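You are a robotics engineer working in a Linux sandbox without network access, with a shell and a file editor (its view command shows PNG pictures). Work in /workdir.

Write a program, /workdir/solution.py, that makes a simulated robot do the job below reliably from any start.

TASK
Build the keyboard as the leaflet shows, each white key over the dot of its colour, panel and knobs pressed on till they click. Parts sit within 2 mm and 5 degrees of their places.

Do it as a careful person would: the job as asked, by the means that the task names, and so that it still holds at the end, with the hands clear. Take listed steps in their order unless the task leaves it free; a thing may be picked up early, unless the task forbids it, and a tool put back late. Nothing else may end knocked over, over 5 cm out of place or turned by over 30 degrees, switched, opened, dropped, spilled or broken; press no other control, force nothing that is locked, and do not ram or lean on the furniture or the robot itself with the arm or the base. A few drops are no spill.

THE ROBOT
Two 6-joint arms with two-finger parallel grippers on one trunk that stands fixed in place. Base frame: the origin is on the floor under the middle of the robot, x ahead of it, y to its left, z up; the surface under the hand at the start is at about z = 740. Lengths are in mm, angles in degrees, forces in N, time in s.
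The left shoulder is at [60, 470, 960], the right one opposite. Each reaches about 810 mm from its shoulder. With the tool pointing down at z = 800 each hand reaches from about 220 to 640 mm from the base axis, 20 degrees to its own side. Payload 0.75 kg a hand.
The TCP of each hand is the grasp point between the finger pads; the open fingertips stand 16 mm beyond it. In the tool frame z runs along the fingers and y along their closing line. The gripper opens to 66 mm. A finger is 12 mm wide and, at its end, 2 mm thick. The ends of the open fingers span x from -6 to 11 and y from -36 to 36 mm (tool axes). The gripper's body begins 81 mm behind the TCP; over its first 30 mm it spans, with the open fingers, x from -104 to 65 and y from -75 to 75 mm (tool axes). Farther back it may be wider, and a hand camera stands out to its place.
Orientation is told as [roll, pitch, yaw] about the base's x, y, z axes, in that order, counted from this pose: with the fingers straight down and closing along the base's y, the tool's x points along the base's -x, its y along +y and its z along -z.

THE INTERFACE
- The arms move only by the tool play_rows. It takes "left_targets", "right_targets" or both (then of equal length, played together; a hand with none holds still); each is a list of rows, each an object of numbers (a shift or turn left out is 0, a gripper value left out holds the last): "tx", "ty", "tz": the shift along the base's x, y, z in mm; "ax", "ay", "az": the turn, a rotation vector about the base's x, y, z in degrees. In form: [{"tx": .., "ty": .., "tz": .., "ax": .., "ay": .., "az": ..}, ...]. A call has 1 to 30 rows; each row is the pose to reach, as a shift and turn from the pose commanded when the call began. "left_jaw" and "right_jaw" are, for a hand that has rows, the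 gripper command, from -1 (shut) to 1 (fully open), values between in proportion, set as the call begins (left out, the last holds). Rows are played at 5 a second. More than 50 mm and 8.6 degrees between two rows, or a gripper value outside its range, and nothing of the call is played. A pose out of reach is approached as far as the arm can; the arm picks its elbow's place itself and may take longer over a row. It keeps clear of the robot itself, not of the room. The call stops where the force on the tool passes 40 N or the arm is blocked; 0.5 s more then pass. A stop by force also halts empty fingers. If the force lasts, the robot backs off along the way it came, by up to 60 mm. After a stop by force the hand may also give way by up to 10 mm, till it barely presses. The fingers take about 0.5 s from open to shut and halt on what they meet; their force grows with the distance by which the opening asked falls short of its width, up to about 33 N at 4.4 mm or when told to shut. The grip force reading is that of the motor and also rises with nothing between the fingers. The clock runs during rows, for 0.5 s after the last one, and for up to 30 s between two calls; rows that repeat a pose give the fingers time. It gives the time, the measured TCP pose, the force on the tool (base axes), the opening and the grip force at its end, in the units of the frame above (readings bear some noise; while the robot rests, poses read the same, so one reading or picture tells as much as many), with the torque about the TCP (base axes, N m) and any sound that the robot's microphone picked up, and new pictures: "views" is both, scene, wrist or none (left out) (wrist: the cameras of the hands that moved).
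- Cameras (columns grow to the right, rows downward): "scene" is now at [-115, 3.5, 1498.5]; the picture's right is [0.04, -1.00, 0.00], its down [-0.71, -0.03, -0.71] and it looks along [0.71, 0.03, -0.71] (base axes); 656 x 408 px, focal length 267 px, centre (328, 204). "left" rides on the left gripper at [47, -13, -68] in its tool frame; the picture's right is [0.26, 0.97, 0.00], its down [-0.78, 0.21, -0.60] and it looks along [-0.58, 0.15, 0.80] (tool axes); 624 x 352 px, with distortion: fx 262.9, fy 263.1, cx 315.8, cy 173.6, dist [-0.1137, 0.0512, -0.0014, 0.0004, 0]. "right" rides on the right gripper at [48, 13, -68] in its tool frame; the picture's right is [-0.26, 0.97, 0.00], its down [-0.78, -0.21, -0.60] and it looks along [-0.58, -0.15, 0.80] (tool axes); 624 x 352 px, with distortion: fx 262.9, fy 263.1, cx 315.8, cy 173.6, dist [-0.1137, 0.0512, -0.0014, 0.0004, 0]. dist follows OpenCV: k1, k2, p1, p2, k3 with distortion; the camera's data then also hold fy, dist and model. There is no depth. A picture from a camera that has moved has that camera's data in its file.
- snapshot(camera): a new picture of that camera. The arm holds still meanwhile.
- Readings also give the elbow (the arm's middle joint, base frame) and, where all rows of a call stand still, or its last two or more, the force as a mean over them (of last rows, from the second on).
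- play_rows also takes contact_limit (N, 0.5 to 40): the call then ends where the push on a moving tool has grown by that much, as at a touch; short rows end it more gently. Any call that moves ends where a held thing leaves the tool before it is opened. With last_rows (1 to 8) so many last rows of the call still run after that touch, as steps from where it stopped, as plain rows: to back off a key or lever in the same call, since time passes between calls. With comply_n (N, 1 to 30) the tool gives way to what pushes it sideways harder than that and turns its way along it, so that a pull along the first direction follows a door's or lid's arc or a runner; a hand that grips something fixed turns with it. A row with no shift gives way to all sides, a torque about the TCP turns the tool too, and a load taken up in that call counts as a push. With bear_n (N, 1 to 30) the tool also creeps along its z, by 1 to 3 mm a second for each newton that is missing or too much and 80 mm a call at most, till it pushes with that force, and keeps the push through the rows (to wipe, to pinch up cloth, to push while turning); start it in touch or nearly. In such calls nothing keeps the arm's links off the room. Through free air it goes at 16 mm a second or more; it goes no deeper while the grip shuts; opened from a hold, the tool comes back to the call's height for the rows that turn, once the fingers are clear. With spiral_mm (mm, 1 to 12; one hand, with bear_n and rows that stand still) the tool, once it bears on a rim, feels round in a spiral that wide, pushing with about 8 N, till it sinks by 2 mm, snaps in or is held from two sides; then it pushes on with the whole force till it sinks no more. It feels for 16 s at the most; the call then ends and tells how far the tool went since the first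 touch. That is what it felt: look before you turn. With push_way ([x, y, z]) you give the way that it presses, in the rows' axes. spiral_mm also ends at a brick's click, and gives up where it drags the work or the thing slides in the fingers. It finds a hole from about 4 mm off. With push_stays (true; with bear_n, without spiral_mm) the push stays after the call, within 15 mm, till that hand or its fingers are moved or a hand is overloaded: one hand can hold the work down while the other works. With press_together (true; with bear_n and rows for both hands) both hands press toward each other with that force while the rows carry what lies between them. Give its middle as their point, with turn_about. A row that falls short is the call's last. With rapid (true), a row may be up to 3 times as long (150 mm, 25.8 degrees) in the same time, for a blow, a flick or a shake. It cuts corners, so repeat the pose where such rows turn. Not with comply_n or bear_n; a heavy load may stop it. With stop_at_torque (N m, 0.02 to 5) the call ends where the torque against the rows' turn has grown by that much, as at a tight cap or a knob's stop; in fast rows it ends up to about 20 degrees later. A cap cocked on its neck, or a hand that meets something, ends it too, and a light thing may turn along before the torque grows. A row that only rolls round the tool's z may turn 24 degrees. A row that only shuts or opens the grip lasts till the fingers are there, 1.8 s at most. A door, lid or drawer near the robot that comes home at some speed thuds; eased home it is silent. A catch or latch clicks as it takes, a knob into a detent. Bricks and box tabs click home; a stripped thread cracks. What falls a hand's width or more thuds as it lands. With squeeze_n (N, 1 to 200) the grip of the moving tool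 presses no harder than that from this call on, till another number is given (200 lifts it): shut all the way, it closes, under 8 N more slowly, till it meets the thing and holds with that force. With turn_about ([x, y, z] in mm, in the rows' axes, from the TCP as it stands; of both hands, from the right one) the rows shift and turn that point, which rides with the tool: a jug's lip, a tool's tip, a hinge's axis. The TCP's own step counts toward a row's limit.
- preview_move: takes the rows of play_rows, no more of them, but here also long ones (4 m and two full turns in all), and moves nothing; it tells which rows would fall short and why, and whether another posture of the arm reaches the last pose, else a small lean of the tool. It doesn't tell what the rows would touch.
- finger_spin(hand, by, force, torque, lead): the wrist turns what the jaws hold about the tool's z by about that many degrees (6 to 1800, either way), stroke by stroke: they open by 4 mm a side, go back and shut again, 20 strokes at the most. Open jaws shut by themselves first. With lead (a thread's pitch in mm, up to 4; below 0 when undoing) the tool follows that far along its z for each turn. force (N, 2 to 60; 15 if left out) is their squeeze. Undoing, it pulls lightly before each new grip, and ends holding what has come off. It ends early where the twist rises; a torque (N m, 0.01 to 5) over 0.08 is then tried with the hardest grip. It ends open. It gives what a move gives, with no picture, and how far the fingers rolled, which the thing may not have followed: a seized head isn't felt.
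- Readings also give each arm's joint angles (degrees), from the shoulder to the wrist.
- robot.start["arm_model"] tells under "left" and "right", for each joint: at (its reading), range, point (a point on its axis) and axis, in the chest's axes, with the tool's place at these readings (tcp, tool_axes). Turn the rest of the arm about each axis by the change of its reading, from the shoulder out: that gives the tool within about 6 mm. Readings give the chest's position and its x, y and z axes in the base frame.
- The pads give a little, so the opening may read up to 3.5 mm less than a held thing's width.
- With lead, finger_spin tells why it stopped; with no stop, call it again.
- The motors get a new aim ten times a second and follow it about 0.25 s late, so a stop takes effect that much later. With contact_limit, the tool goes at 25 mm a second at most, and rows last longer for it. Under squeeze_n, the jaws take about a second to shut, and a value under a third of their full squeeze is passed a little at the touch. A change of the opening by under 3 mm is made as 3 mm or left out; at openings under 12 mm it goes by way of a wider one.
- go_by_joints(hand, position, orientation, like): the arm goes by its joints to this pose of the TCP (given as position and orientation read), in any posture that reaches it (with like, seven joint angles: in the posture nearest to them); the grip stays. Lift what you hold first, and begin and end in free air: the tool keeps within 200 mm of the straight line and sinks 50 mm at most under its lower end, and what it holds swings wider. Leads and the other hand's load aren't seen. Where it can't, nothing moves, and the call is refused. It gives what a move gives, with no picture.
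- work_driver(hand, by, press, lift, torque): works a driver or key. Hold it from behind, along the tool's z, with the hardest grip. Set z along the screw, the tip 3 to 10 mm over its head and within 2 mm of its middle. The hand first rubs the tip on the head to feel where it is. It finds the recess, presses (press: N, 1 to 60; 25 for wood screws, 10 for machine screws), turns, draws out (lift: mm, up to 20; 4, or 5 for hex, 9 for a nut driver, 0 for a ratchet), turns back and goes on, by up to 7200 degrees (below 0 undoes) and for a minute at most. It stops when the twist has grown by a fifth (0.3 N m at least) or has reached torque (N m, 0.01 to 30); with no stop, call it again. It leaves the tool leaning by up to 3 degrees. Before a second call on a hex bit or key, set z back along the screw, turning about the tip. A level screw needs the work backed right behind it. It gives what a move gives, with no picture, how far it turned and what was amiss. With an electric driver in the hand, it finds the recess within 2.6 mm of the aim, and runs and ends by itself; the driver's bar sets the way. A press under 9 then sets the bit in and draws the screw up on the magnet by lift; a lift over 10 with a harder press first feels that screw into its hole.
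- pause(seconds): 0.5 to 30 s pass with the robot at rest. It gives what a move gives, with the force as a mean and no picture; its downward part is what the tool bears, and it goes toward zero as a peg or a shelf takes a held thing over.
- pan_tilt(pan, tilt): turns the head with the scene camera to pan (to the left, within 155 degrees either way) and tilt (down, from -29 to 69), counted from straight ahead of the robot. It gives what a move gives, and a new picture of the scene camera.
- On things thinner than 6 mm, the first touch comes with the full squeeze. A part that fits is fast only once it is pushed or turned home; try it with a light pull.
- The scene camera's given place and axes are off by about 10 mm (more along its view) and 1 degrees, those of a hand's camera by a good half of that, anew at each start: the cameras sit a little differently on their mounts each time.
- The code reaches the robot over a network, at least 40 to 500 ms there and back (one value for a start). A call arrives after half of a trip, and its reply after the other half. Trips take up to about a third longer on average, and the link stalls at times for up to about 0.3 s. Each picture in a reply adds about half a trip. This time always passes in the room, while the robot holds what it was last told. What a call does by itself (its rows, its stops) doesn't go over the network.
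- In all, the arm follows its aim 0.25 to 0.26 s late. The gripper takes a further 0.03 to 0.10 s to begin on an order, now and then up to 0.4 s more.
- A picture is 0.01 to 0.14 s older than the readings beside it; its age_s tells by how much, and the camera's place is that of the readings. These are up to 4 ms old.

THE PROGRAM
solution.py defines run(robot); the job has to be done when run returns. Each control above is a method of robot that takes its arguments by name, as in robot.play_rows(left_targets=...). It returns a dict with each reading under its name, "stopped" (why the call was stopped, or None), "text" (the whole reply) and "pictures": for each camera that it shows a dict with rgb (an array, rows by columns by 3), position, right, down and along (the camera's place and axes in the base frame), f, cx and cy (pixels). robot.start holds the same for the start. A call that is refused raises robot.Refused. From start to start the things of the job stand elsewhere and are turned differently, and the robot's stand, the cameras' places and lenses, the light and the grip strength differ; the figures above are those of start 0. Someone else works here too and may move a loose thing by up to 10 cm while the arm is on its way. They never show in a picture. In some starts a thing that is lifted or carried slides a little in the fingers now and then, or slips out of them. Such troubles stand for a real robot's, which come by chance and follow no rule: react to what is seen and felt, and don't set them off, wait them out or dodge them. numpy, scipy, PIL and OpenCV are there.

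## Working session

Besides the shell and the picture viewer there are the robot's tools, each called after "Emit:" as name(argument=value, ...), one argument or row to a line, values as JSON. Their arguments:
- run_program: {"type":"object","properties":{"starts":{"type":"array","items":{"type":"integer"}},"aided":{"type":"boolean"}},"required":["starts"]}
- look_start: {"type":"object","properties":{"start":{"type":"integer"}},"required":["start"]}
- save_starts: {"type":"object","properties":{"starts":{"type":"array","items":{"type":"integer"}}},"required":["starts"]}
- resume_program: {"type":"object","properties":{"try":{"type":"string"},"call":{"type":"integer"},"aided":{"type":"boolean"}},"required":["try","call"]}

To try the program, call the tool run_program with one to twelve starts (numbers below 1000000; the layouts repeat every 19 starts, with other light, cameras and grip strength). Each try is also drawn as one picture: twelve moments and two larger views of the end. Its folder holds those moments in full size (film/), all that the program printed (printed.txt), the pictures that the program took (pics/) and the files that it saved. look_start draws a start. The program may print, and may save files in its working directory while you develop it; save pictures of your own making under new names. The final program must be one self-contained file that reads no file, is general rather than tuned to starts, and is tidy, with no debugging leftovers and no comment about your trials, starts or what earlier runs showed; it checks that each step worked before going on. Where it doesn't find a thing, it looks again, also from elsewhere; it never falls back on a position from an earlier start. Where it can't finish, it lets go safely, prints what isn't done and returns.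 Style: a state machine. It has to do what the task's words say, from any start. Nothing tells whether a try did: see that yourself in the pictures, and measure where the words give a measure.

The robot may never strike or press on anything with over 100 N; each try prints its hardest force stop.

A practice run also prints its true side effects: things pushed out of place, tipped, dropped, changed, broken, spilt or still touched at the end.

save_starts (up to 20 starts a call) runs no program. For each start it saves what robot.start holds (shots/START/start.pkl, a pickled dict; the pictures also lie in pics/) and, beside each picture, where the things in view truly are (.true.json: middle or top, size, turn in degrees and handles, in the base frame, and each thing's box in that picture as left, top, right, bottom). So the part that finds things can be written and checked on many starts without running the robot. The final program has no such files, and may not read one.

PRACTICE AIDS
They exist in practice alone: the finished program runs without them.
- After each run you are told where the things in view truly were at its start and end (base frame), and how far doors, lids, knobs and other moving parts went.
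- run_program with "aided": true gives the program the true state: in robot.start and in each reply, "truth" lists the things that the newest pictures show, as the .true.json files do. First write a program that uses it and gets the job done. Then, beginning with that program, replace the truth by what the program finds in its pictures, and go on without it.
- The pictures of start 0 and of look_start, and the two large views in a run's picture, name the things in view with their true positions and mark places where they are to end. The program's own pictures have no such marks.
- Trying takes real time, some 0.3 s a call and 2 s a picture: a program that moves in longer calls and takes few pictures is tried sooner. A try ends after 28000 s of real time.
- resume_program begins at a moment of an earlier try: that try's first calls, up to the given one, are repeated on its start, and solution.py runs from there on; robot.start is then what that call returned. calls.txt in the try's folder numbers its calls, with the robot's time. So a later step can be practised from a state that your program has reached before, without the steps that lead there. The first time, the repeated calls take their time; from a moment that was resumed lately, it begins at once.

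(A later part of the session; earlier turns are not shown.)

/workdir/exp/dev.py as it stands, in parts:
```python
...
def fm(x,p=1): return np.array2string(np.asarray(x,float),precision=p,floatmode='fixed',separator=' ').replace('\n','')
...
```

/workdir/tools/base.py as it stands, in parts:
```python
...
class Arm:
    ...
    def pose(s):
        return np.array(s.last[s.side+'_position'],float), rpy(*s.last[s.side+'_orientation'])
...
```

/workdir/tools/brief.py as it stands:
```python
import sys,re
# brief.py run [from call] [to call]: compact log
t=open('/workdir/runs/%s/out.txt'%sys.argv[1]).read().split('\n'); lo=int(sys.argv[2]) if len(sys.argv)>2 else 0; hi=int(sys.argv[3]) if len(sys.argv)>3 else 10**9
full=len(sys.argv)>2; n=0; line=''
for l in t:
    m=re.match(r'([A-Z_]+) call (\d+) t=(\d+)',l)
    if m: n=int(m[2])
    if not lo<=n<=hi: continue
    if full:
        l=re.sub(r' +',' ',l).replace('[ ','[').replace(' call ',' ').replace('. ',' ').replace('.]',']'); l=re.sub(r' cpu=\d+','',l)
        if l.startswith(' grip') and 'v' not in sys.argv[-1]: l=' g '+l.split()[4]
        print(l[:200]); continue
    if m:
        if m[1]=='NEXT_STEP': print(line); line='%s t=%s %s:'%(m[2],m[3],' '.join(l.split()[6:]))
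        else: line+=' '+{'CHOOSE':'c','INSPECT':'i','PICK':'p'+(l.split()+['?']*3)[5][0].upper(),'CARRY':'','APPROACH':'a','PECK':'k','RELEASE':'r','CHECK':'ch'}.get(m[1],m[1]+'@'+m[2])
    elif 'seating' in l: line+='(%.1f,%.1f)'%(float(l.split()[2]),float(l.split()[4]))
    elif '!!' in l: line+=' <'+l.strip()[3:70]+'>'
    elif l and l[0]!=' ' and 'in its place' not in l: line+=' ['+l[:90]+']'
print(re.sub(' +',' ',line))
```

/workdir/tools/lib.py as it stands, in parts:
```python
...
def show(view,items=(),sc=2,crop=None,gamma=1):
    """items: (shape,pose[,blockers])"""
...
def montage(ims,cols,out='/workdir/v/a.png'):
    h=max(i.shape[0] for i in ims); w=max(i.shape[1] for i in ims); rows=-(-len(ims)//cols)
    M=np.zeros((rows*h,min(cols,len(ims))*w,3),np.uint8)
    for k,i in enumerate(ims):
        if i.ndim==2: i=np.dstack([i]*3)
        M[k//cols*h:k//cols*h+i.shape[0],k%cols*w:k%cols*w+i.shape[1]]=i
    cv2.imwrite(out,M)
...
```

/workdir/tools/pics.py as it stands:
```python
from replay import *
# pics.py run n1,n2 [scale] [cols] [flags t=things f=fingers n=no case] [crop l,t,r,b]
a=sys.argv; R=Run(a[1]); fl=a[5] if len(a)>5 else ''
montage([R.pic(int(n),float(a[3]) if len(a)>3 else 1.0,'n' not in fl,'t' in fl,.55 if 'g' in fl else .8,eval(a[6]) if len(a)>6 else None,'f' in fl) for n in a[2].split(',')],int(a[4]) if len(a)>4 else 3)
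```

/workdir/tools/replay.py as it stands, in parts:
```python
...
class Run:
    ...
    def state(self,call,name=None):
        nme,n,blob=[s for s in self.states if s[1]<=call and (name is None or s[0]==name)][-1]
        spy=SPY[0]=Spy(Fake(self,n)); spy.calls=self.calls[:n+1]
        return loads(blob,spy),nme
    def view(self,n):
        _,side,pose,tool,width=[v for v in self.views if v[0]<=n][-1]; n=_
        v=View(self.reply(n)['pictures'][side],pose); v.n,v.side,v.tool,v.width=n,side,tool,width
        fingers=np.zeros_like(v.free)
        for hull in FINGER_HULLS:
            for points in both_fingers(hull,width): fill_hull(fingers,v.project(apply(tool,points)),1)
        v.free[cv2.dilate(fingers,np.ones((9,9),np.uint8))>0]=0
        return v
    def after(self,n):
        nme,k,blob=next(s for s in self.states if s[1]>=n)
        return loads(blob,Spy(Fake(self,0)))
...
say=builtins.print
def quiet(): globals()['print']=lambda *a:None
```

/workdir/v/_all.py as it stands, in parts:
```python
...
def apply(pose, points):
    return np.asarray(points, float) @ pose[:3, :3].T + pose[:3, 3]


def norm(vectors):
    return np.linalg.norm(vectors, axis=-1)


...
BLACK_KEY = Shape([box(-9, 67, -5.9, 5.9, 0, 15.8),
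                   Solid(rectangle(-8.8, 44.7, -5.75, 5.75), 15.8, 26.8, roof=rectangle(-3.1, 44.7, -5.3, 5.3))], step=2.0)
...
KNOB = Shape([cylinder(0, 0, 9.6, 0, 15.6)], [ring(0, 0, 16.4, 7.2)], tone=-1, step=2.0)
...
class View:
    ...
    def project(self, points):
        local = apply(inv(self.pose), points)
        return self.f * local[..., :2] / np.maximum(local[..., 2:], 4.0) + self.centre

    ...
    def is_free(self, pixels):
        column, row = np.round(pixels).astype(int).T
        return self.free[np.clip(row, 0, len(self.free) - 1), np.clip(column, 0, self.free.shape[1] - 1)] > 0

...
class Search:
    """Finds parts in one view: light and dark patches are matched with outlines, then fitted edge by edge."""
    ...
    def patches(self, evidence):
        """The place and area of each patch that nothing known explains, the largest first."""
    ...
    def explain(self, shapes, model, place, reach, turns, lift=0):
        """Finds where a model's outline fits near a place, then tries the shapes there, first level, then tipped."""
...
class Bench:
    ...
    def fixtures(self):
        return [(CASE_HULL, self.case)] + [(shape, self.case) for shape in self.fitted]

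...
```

View /workdir/v/a.png

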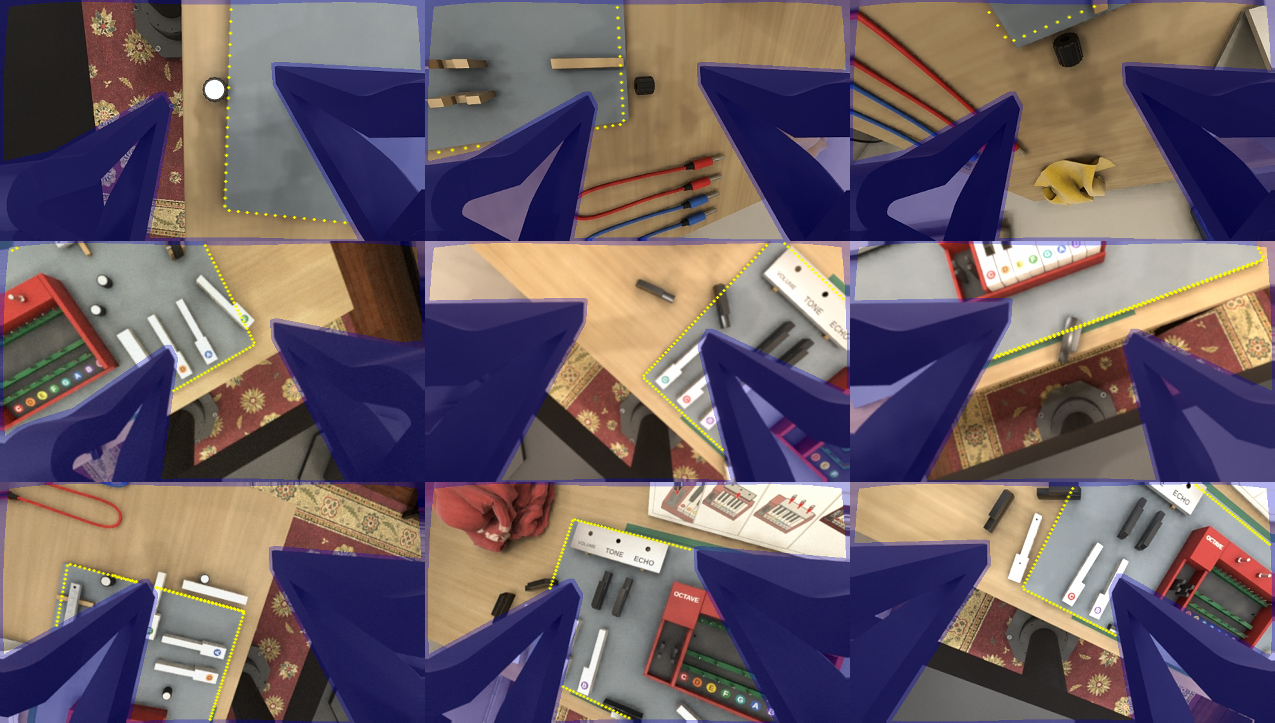

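```bash
cd /workdir/tools; python3 pics.py 019_start103 25,26,27,28,29,30,31,32,34,35,37,39 0.64 3 n
```

```text
(no output)
```

View /workdir/v/a.png

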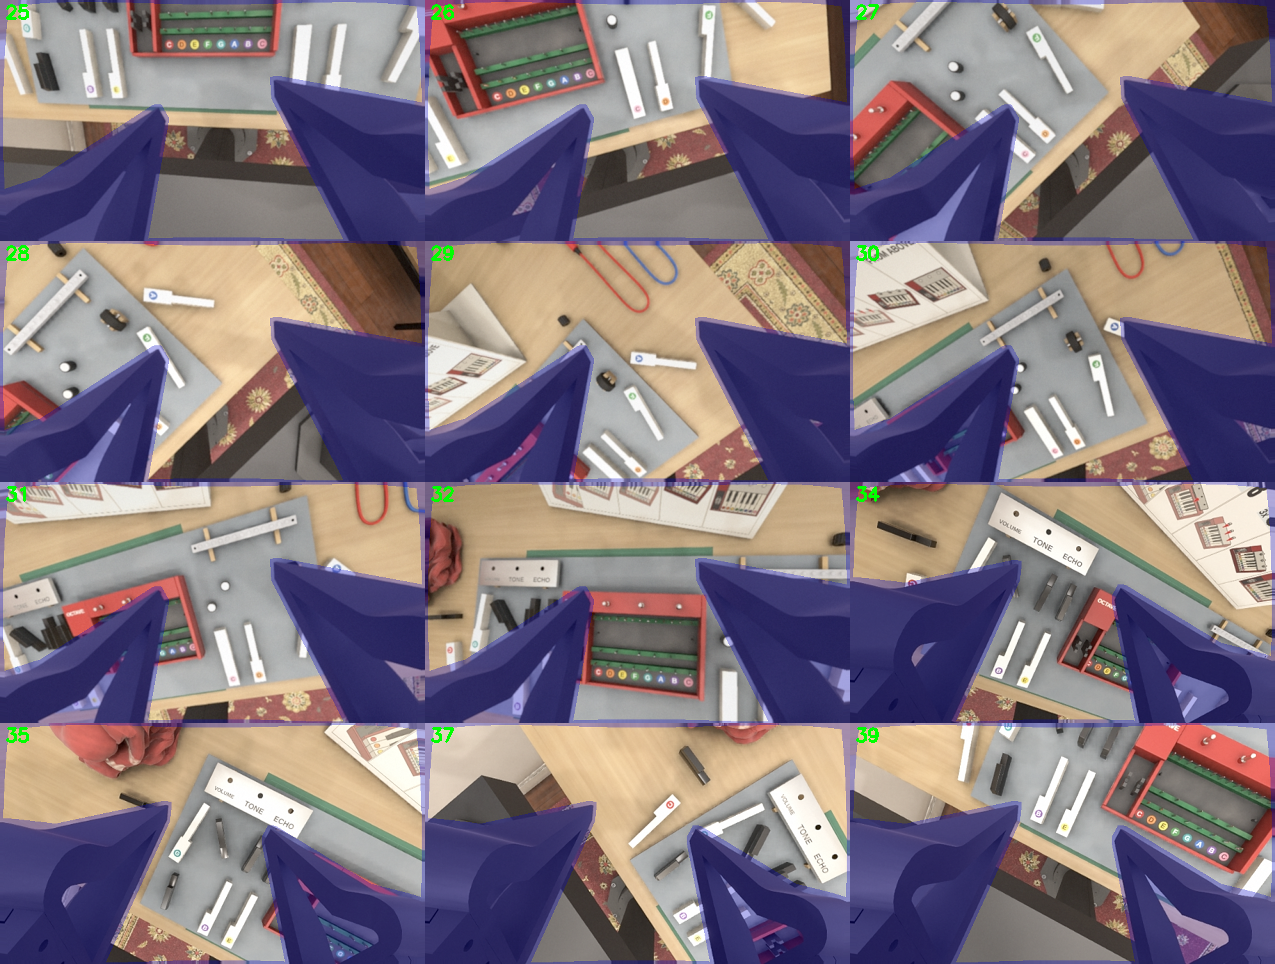

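```bash
cd /workdir/tools; cat > t.py <<'E'
from replay import *
quiet()
R=Run('019_start107'); b,_=R.state(427,'find'); B=b.bench; P=apply(B.case,(23,486,-6)); ims=[]
for n in [v[0] for v in R.views if v[0]>426 or v[0] in(36,37)]:
    v=R.view(n); px=v.project(P)
    if not v.is_free(px[None])[0] or norm(P-v.pose[:3,3])>420: continue
    S=Search(v,B.fixtures(),B.area); pa=[p for p in S.patches(S.dark) if norm(p[0]-P)<50]
    res=[S.explain([BLACK_KEY],BLACK_KEY,p[0],30,range(0,360,10)) for p in pa[:1]]
    say(n,fm(px,0),'d%.0f'%norm(P-v.pose[:3,3]),[round(p[1]) for p in pa],[[round(t.quality,2) for t in r] for r in res])
    c=(px[0]-50,px[1]-50,px[0]+50,px[1]+50)
    ims.append(show(v,[],sc=2,crop=c)); d=np.uint8(S.dark*127+128); ims.append(cv2.resize(d,None,fx=2,fy=2)[max(0,int(c[1]*2)):int(c[3]*2),max(0,int(c[0]*2)):int(c[2]*2)])
montage(ims[:24],6)
E
python3 t.py
```

```text
36 [284. 197.] d347 [813] [[np.float64(0.4), np.float64(0.54), np.float64(0.17), np.float64(0.32), np.float64(0.29), np.float64(0.3)]]
37 [358.  78.] d335 [799] [[np.float64(0.42), np.float64(0.6), np.float64(0.28), np.float64(0.13), np.float64(0.3), np.float64(0.27)]]
445 [279. 171.] d311 [670] [[]]
447 [264.   6.] d306 [215] [[]]
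466 [267. 131.] d291 [] []
467 [359. 120.] d281 [567] [[np.float64(0.47), np.float64(0.35), np.float64(0.19), np.float64(0.27), np.float64(0.14), np.float64(0.17)]]
```

View /workdir/v/a.png

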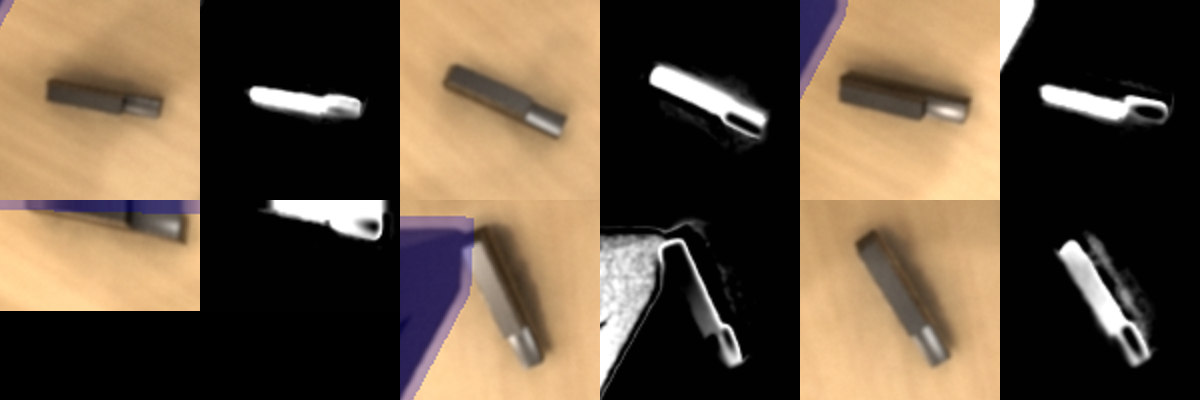

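```bash
cd /workdir; python3 tools/brief.py 019_start100 58 92 | cut -c1-190; cd tools; python3 pics.py 019_start100 61,62,66,76,78,79,255,256,270 0.64 3 n
```

```text
DONE 58 t=203 right contact strip
contact strip is in its place
NEXT_STEP 58 t=203 right red key
CHOOSE 58 t=203 right red key
 -> left red [-66 305 -12 -1 1 -3] cost 0.1 fit inf site [26.0 4.7 10.9] lean 12 open 26
INSPECT 59 t=210 left red key
 observe 60 left gone: [] new: []
 measure 60 61 True red [0.3 -0.5 0.7 -0.3 -0.2 -0.1] at [-65.6 304.3 -10.5 -0.0 -0.2 -2.9]
 -> left red [-66 304 -10 -0 -0 -3] cost 0.1 fit inf site [26.0 4.7 10.9] lean 12 open 26
PICK 61 t=219 left red key
 sink 64 drop 11.0 lag -0.2 miss [-0.03 0.95 -0.16] [0.2 -0.0 0.2] q [46 32 105 -17 35 -127] F [-0.1, 0.6, 3.1]
 g 12.1
 held 66 share 0.94 change [-0.3 0.0 1.4 -0.0 -1.0 0.3]
CARRY 66 t=228 left red key
STAGE 66 t=228 left red key
 sink 72 drop 4.0 lag 17.8 miss [2.27 -7.86 17.77] [-1.7 0.4 -0.4] q [47 57 51 -15 67 -100] F [-1.7, -4.5, 37.0]
 !! 73 stopped in row 1 (left hand): the force on the tool passed its limit at 40 N (the readings are from after the stop); the commanded pose is now the measured one
stopped: stopped in row 1 (left hand): the force on the tool passed its limit at 40 N (the readings are from after the stop); the commanded pose is now the measured one
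BACK_OFF 73 t=243 left red key
CARRY 74 t=245 left red key
STAGE 74 t=245 left red key
 sink 80 drop 4.0 lag 11.0 miss [1.50 -0.38 11.04] [-0.3 0.5 0.2] q [46 57 52 -15 67 -100] F [-7.2, 6.1, 15.7]
 g 26.0
CHOOSE 82 t=262 left red key
 -> right red [39 208 -11 -0 0 30] cost 0.9 fit inf site [4.0 0.0 10.9] lean 42 open 35
INSPECT 83 t=267 right red key
 observe 84 right gone: ['red'] new: [('red', 0.89)]
CHOOSE 84 t=273 right red key
 -> right red [17 203 -10 -0 0 30] cost 0.7 fit inf site [4.0 0.0 10.9] lean 33 open 35
INSPECT 84 t=273 right red key
 observe 85 right gone: [] new: []
 measure 85 86 True red [-0.1 0.1 -0.4 -0.3 -0.1 -0.0] at [16.1 202.9 -10.4 -0.0 0.0 29.9]
 -> right red [16 203 -10 -0 0 30] cost 0.7 fit inf site [4.0 0.0 10.9] lean 33 open 35
PICK 86 t=282 right red key
 sink 89 drop 11.0 lag 0.0 miss [0.23 0.59 0.03] [0.1 -0.3 0.1] q [59 61 52 -23 41 -136] F [-4.1, -6.8, 3.2]
 g 21.7
 held 91 share 0.82 change [0.2 -0.0 1.2 -0.0 -1.1 -0.6]
CARRY 91 t=291 right red key
STAGE 91 t=291 right red key
 sink 95 drop 4.0 lag 1.1 miss [1.08 2.14 1.09] [0.2 0.1 0.3] q [59 42 90 -30 67 -44] F [-3.4, -3.1, 4.5]
 g 33.5
```

View /workdir/v/a.png

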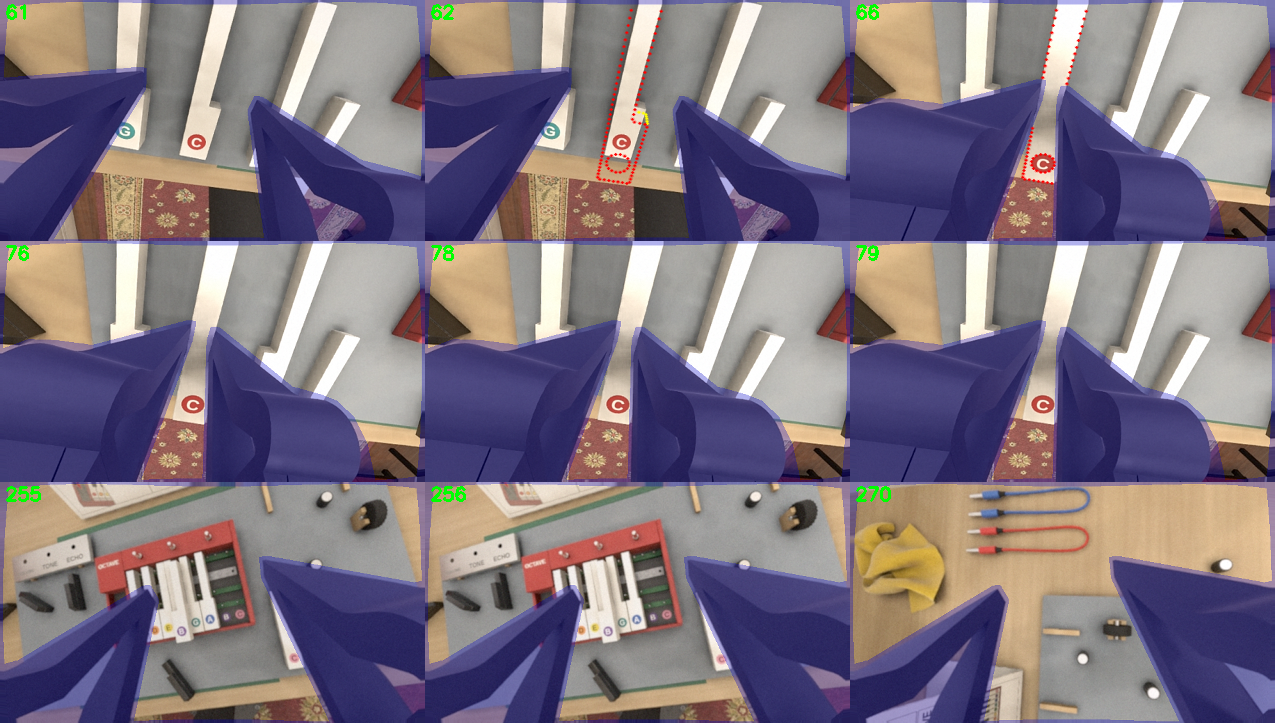

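```bash
cd /workdir/tools; cat > t.py <<'E'
from replay import *
quiet()
ims=[]
def crops(d,ns,P=None):
    R=Run(d)
    for n in ns:
        v=R.view(n); b=R.after(v.n)
        p=apply(b.bench.case,P) if P else min((t.middle for t in b.bench.things if t.shape is KNOB),key=lambda m:norm(v.project(m)-v.centre))
        px=v.project(p); r=v.f/norm(p-v.pose[:3,3])*22
        if not v.is_free(px[None])[0] or norm(p-v.pose[:3,3])>400: continue
        im=cv2.resize(show(v,[],sc=4,crop=(px[0]-r,px[1]-r,px[0]+r,px[1]+r)),(128,128)); cv2.putText(im,str(v.n),(2,12),0,.4,(0,255,0)); ims.append(im)
R=Run('019_start101'); crops('019_start101',[v[0] for v in R.views if v[0]>534 and v[4]>60][:20])
crops('019_start101',range(25,40),(238,-315,-10)); crops('018_start14',range(3,18),(-123,-198,-10)); crops('018_start18',range(3,18),(245,-249,-10))
crops('019_start107',range(25,40),(252,-298,-10)); crops('019_start103',range(25,40),(250,-315,-10)); crops('019_start104',range(25,40),(-122,-171,-10))
crops('019_start97',(572,573,574),(140,-48,44))
montage(ims,10)
E
python3 t.py; grep -A3 -n "CHOOSE call 6[0-9][0-9]" ../runs/019_start104/out.txt | grep -- "->" | cut -c1-150
```

```text
902-    -> right knob [ 179. -385.  -11.    0.   -0.    0.] cost 0.2 fit 0.1 site [ 0.0  0.0 10.8] lean 28 open 32
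```

```bash
cd /workdir; ls; wc -l src/*.py; cat src/00_head.py src/10_frames.py src/20_shapes.py src/25_parts.py
```

```text
__pycache__
exp
pics
runs
shots
solution.py
src
start0
tools
v
    15 src/00_head.py
    55 src/10_frames.py
    95 src/20_shapes.py
    42 src/25_parts.py
   187 src/30_views.py
   283 src/40_arm.py
    81 src/50_calibration.py
   322 src/60_finding.py
   330 src/70_planning.py
   518 src/80_builder.py
  1928 total
"""Builds the toy keyboard: contact strip, white keys, black keys, wheel, panel and knobs.

Lengths are in mm and angles in degrees. Poses are 4x4 matrices in the robot's base frame.
"""
import copy
import functools
import itertools

import cv2
import numpy as np
from scipy.optimize import least_squares
from scipy.spatial import ConvexHull, cKDTree
from scipy.spatial.transform import Rotation


# ---------------------------------------------------------------- frames

SAME = np.eye(4)


def frame(position, axes):
    pose = np.eye(4)
    pose[:3, :3], pose[:3, 3] = axes, position
    return pose


def shift(x=0.0, y=0.0, z=0.0):
    pose = np.eye(4)
    pose[:3, 3] = x, y, z
    return pose


def turn(axis, angle):
    i, j = {'x': (1, 2), 'y': (2, 0), 'z': (0, 1)}[axis]
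    pose = np.eye(4)
    pose[i, i] = pose[j, j] = np.cos(np.radians(angle))
    pose[j, i] = np.sin(np.radians(angle))
    pose[i, j] = -pose[j, i]
    return pose


def twist(motion):
    """The pose for a shift and a rotation vector."""
    return frame(motion[:3], cv2.Rodrigues(np.radians(motion[3:6]))[0])


def untwist(pose):
    return np.r_[pose[:3, 3], Rotation.from_matrix(pose[:3, :3]).as_rotvec(degrees=True)]


def inv(pose):
    return frame(-pose[:3, :3].T @ pose[:3, 3], pose[:3, :3].T)


def apply(pose, points):
    return np.asarray(points, float) @ pose[:3, :3].T + pose[:3, 3]


def norm(vectors):
    return np.linalg.norm(vectors, axis=-1)


def heading(vector):
    return np.degrees(np.arctan2(vector[1], vector[0]))


def angle_between(a, b):
    return np.degrees(np.arccos(np.clip(np.dot(a, b) / (norm(a) * norm(b)), -1, 1)))


# ---------------------------------------------------------------- shapes

class Solid:
    """A convex prism over an anticlockwise outline, or a frustum from it up to a second one."""

    def __init__(self, outline, bottom, top, place=SAME, smooth=False, roof=None):
        n = len(outline)
        foot, roof = np.c_[outline, np.full(n, bottom)], np.c_[outline if roof is None else roof, np.full(n, top)]
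        sides = np.cross(np.roll(foot, -1, 0) - foot, roof - foot)
        self.corners = apply(place, np.r_[foot, roof])
        self.normals = np.r_[sides / norm(sides)[:, None], [[0, 0, -1], [0, 0, 1]]] @ place[:3, :3].T
        self.offsets = (self.normals @ self.corners.T).max(1)
        self.edges = []
        for i in range(n):
            j = (i + 1) % n
            self.edges += [(i, j, i, n, False), (n + i, n + j, i, n + 1, False), (j, n + j, i, j, smooth)]

    def moved(self, pose):
        other = copy.copy(self)
        other.corners, other.normals = apply(pose, self.corners), self.normals @ pose[:3, :3].T
        other.offsets = self.offsets + other.normals @ pose[:3, 3]
        return other

    def depth(self, points):
        """How far points lie inside (negative: outside)."""
        return (self.offsets - points @ self.normals.T).min(-1)

    def hides(self, points, eye):
        room = self.offsets - 0.15 - points @ self.normals.T
        rate = (eye - points) @ self.normals.T
        reach = room / np.where(np.abs(rate) < 1e-9, 1e-9, rate)
        enter = np.where(rate < 0, reach, 0).max(1)
        return np.maximum(enter, 0) < np.where(rate >= 0, reach, 1).min(1)


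def rectangle(x0, x1, y0, y1):
    return [(x0, y0), (x1, y0), (x1, y1), (x0, y1)]


def box(x0, x1, y0, y1, z0, z1):
    return Solid(rectangle(x0, x1, y0, y1), z0, z1)


def circle(x, y, radius, count):
    angles = np.arange(count) * 2 * np.pi / count
    return np.c_[x + radius * np.cos(angles), y + radius * np.sin(angles)]


def cylinder(x, y, radius, z0, z1, place=SAME, count=24):
    return Solid(circle(x, y, radius * (1 + 3.3 / count ** 2), count), z0, z1, place, smooth=True)


def ring(x, y, z, radius, facing=1):
    """Edge samples of a flat round mark: point, tangent, the two faces' normals, smoothness."""
    flat = circle(0, 0, 1, 16 if radius > 4 else 10)
    return [np.r_[x + radius * c, y + radius * s, z, -s * facing, c * facing, 0, 0, 0, facing, 0, 0, facing, 0] for c, s in flat]


class Shape:
    """A union of solids with samples along its creases. Tone: 1 for white, -1 for black, else 0."""

    def __init__(self, solids, marks=(), tone=0, step=3.0):
        self.solids, self.tone = solids, tone
        rows = []
        for solid in solids:
            for i, j, first, second, smooth in solid.edges:
                a, b = solid.corners[i], solid.corners[j]
                count = max(1, round(norm(b - a) / step))
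                rest = np.r_[(b - a) / norm(b - a), solid.normals[first], solid.normals[second], smooth]
                rows += [np.r_[a + (b - a) * (k + 0.5) / count, rest] for k in range(count)]
        rows = np.array(rows)
        covered = [self.depth(rows[:, :3] + 0.1 * sign * (rows[:, 6:9] - rows[:, 9:12]) * (1 - rows[:, 12:])) > 0
                   for sign in (1, -1)]
        buried = self.depth(rows[:, :3] + 0.1 * (rows[:, 6:9] + rows[:, 9:12])) > 0
        rows = rows[~buried & ((covered[0] == covered[1]) | (rows[:, 12] > 0))]
        self.samples = np.array(list(rows) + [row for mark in marks for row in mark])
        self.corners = np.concatenate([solid.corners for solid in solids])
        self.low, self.high = self.corners.min(0), self.corners.max(0)
        self.middle = (self.low + self.high) / 2

    def moved(self, pose):
        other = copy.copy(self)
        other.solids, other.corners = [solid.moved(pose) for solid in self.solids], apply(pose, self.corners)
        ways = self.samples[:, 3:12].reshape(-1, 3, 3) @ pose[:3, :3].T
        other.middle = apply(pose, self.middle)
        other.samples = np.c_[apply(pose, self.samples[:, :3]), ways.reshape(-1, 9), self.samples[:, 12]]
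        return other

    def depth(self, points):
        return np.max([solid.depth(points) for solid in self.solids], 0)

    def hides(self, points, eye):
        return np.any([solid.hides(points, eye) for solid in self.solids], 0)


# ---------------------------------------------------------------- the kit
# The case's frame lies on its floor in the middle of the row of dots, x to the back, y to the left.
# Each part's frame has the same axes when the part is in its place.

TABLE_Z = 740.0
MAT_Z = 749.0
MAT_LEVEL = -10.5
RAIL_Z = 9.6
PIN_Z = 21.9
DECK_Z = 27.1
FRONT_PINS = [(3.5 - i) * 23.5 for i in range(8)]
REAR_PINS = [86.95, 58.75, 30.55, 16.79, -10.07, -36.93, -63.79, -82.25]
BLACK_PINS = [72.85, 44.65, 3.36, -23.5, -50.36]
SHAFTS = [60.0, 0.0, -60.0]

CASE_WALLS = [box(-20.5, -15.7, -102.7, 148.8, 0, 11.4), box(-15.7, 148.7, -102.7, -95.8, 0, 27.1),
              box(-15.7, 84.1, 143.5, 148.8, 0, 15.0), box(-15.7, 84.1, 95.7, 101.7, 0, 23.3),
              box(84.1, 148.7, 95.7, 148.8, 0, 27.1), box(113.4, 148.7, -95.8, 95.7, 0, DECK_Z)]
CASE_BASE = box(-20.5, 148.7, -102.7, 148.8, -10.5, 0)
CASE = Shape([CASE_BASE] + CASE_WALLS
             + [box(x - 3.9, x + 3.9, -93.9, 93.9, 0, RAIL_Z) for x in (20, 44, 102)]
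             + [box(x0, x1, y - 2.5, y + 2.5, 0, 28.5) for x0, x1 in ((21.5, 28.2), (39.2, 45.9)) for y in (111.3, 133.3)]
             + [cylinder(128, y, radius, DECK_Z, top, count=12) for y in SHAFTS for radius, top in ((4.5, 35), (3, 47.3))],
             [ring(0, y, 0, 7.4) for y in FRONT_PINS], step=4.0)
CASE_HULL = Shape([box(-20.5, 148.7, -102.7, 148.8, -10.5, 11.4), box(-15.7, 148.7, -102.7, 101.7, 11.4, DECK_Z),
                   box(20, 148.7, 101.7, 148.8, 11.4, DECK_Z)], step=50)
CASE_LAYERS = [(Shape([CASE_BASE]), -1), (Shape(CASE_WALLS), 1)]


def white_key(offset, tail):
    return Shape([box(-34, 13.7, -11, 11, 0, 15.7), box(13.7, 91, offset - tail / 2, offset + tail / 2, 0, 15.7)],
                 [ring(-18.1, 0, 15.7, 7.45), ring(0, 0, 0, 1.9, -1), ring(82, offset, 0, 1.9, -1)], tone=1)


WHITE_KEYS = [white_key(rear - front, tail) for front, rear, tail in zip(FRONT_PINS, REAR_PINS, [12.6] * 3 + [11.95] * 4 + [22])]
BLACK_KEY = Shape([box(-9, 67, -5.9, 5.9, 0, 15.8),
                   Solid(rectangle(-8.8, 44.7, -5.75, 5.75), 15.8, 26.8, roof=rectangle(-3.1, 44.7, -5.3, 5.3))], step=2.0)
STRIP = Shape([box(-6.9, 6.9, -92, 92, 0, 5.9)], [ring(0, y, 5.9, 2.2) for y in (-86, 86)])
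STRIP_CLOSE_UP = Shape(STRIP.solids, [ring(0, y, 5.9, 2.2) for y in (-86, 86)] + [ring(0, 12.75 * k, 8.55, 2.7) for k in range(-6, 7)])
PANEL = Shape([box(-36.7, 17.3, -93.4, 93.4, 0, 7.7)], [ring(0, y, 7.7, 4.6) for y in SHAFTS], tone=1)
KNOB = Shape([cylinder(0, 0, 9.6, 0, 15.6)], [ring(0, 0, 16.4, 7.2)], tone=-1, step=2.0)
WHEEL = Shape([cylinder(0, 0, 19.8, -6.7, 6.7, turn('x', 90), 32), cylinder(0, 0, 3, -14, 14, turn('x', 90), 12)], tone=-1)
```

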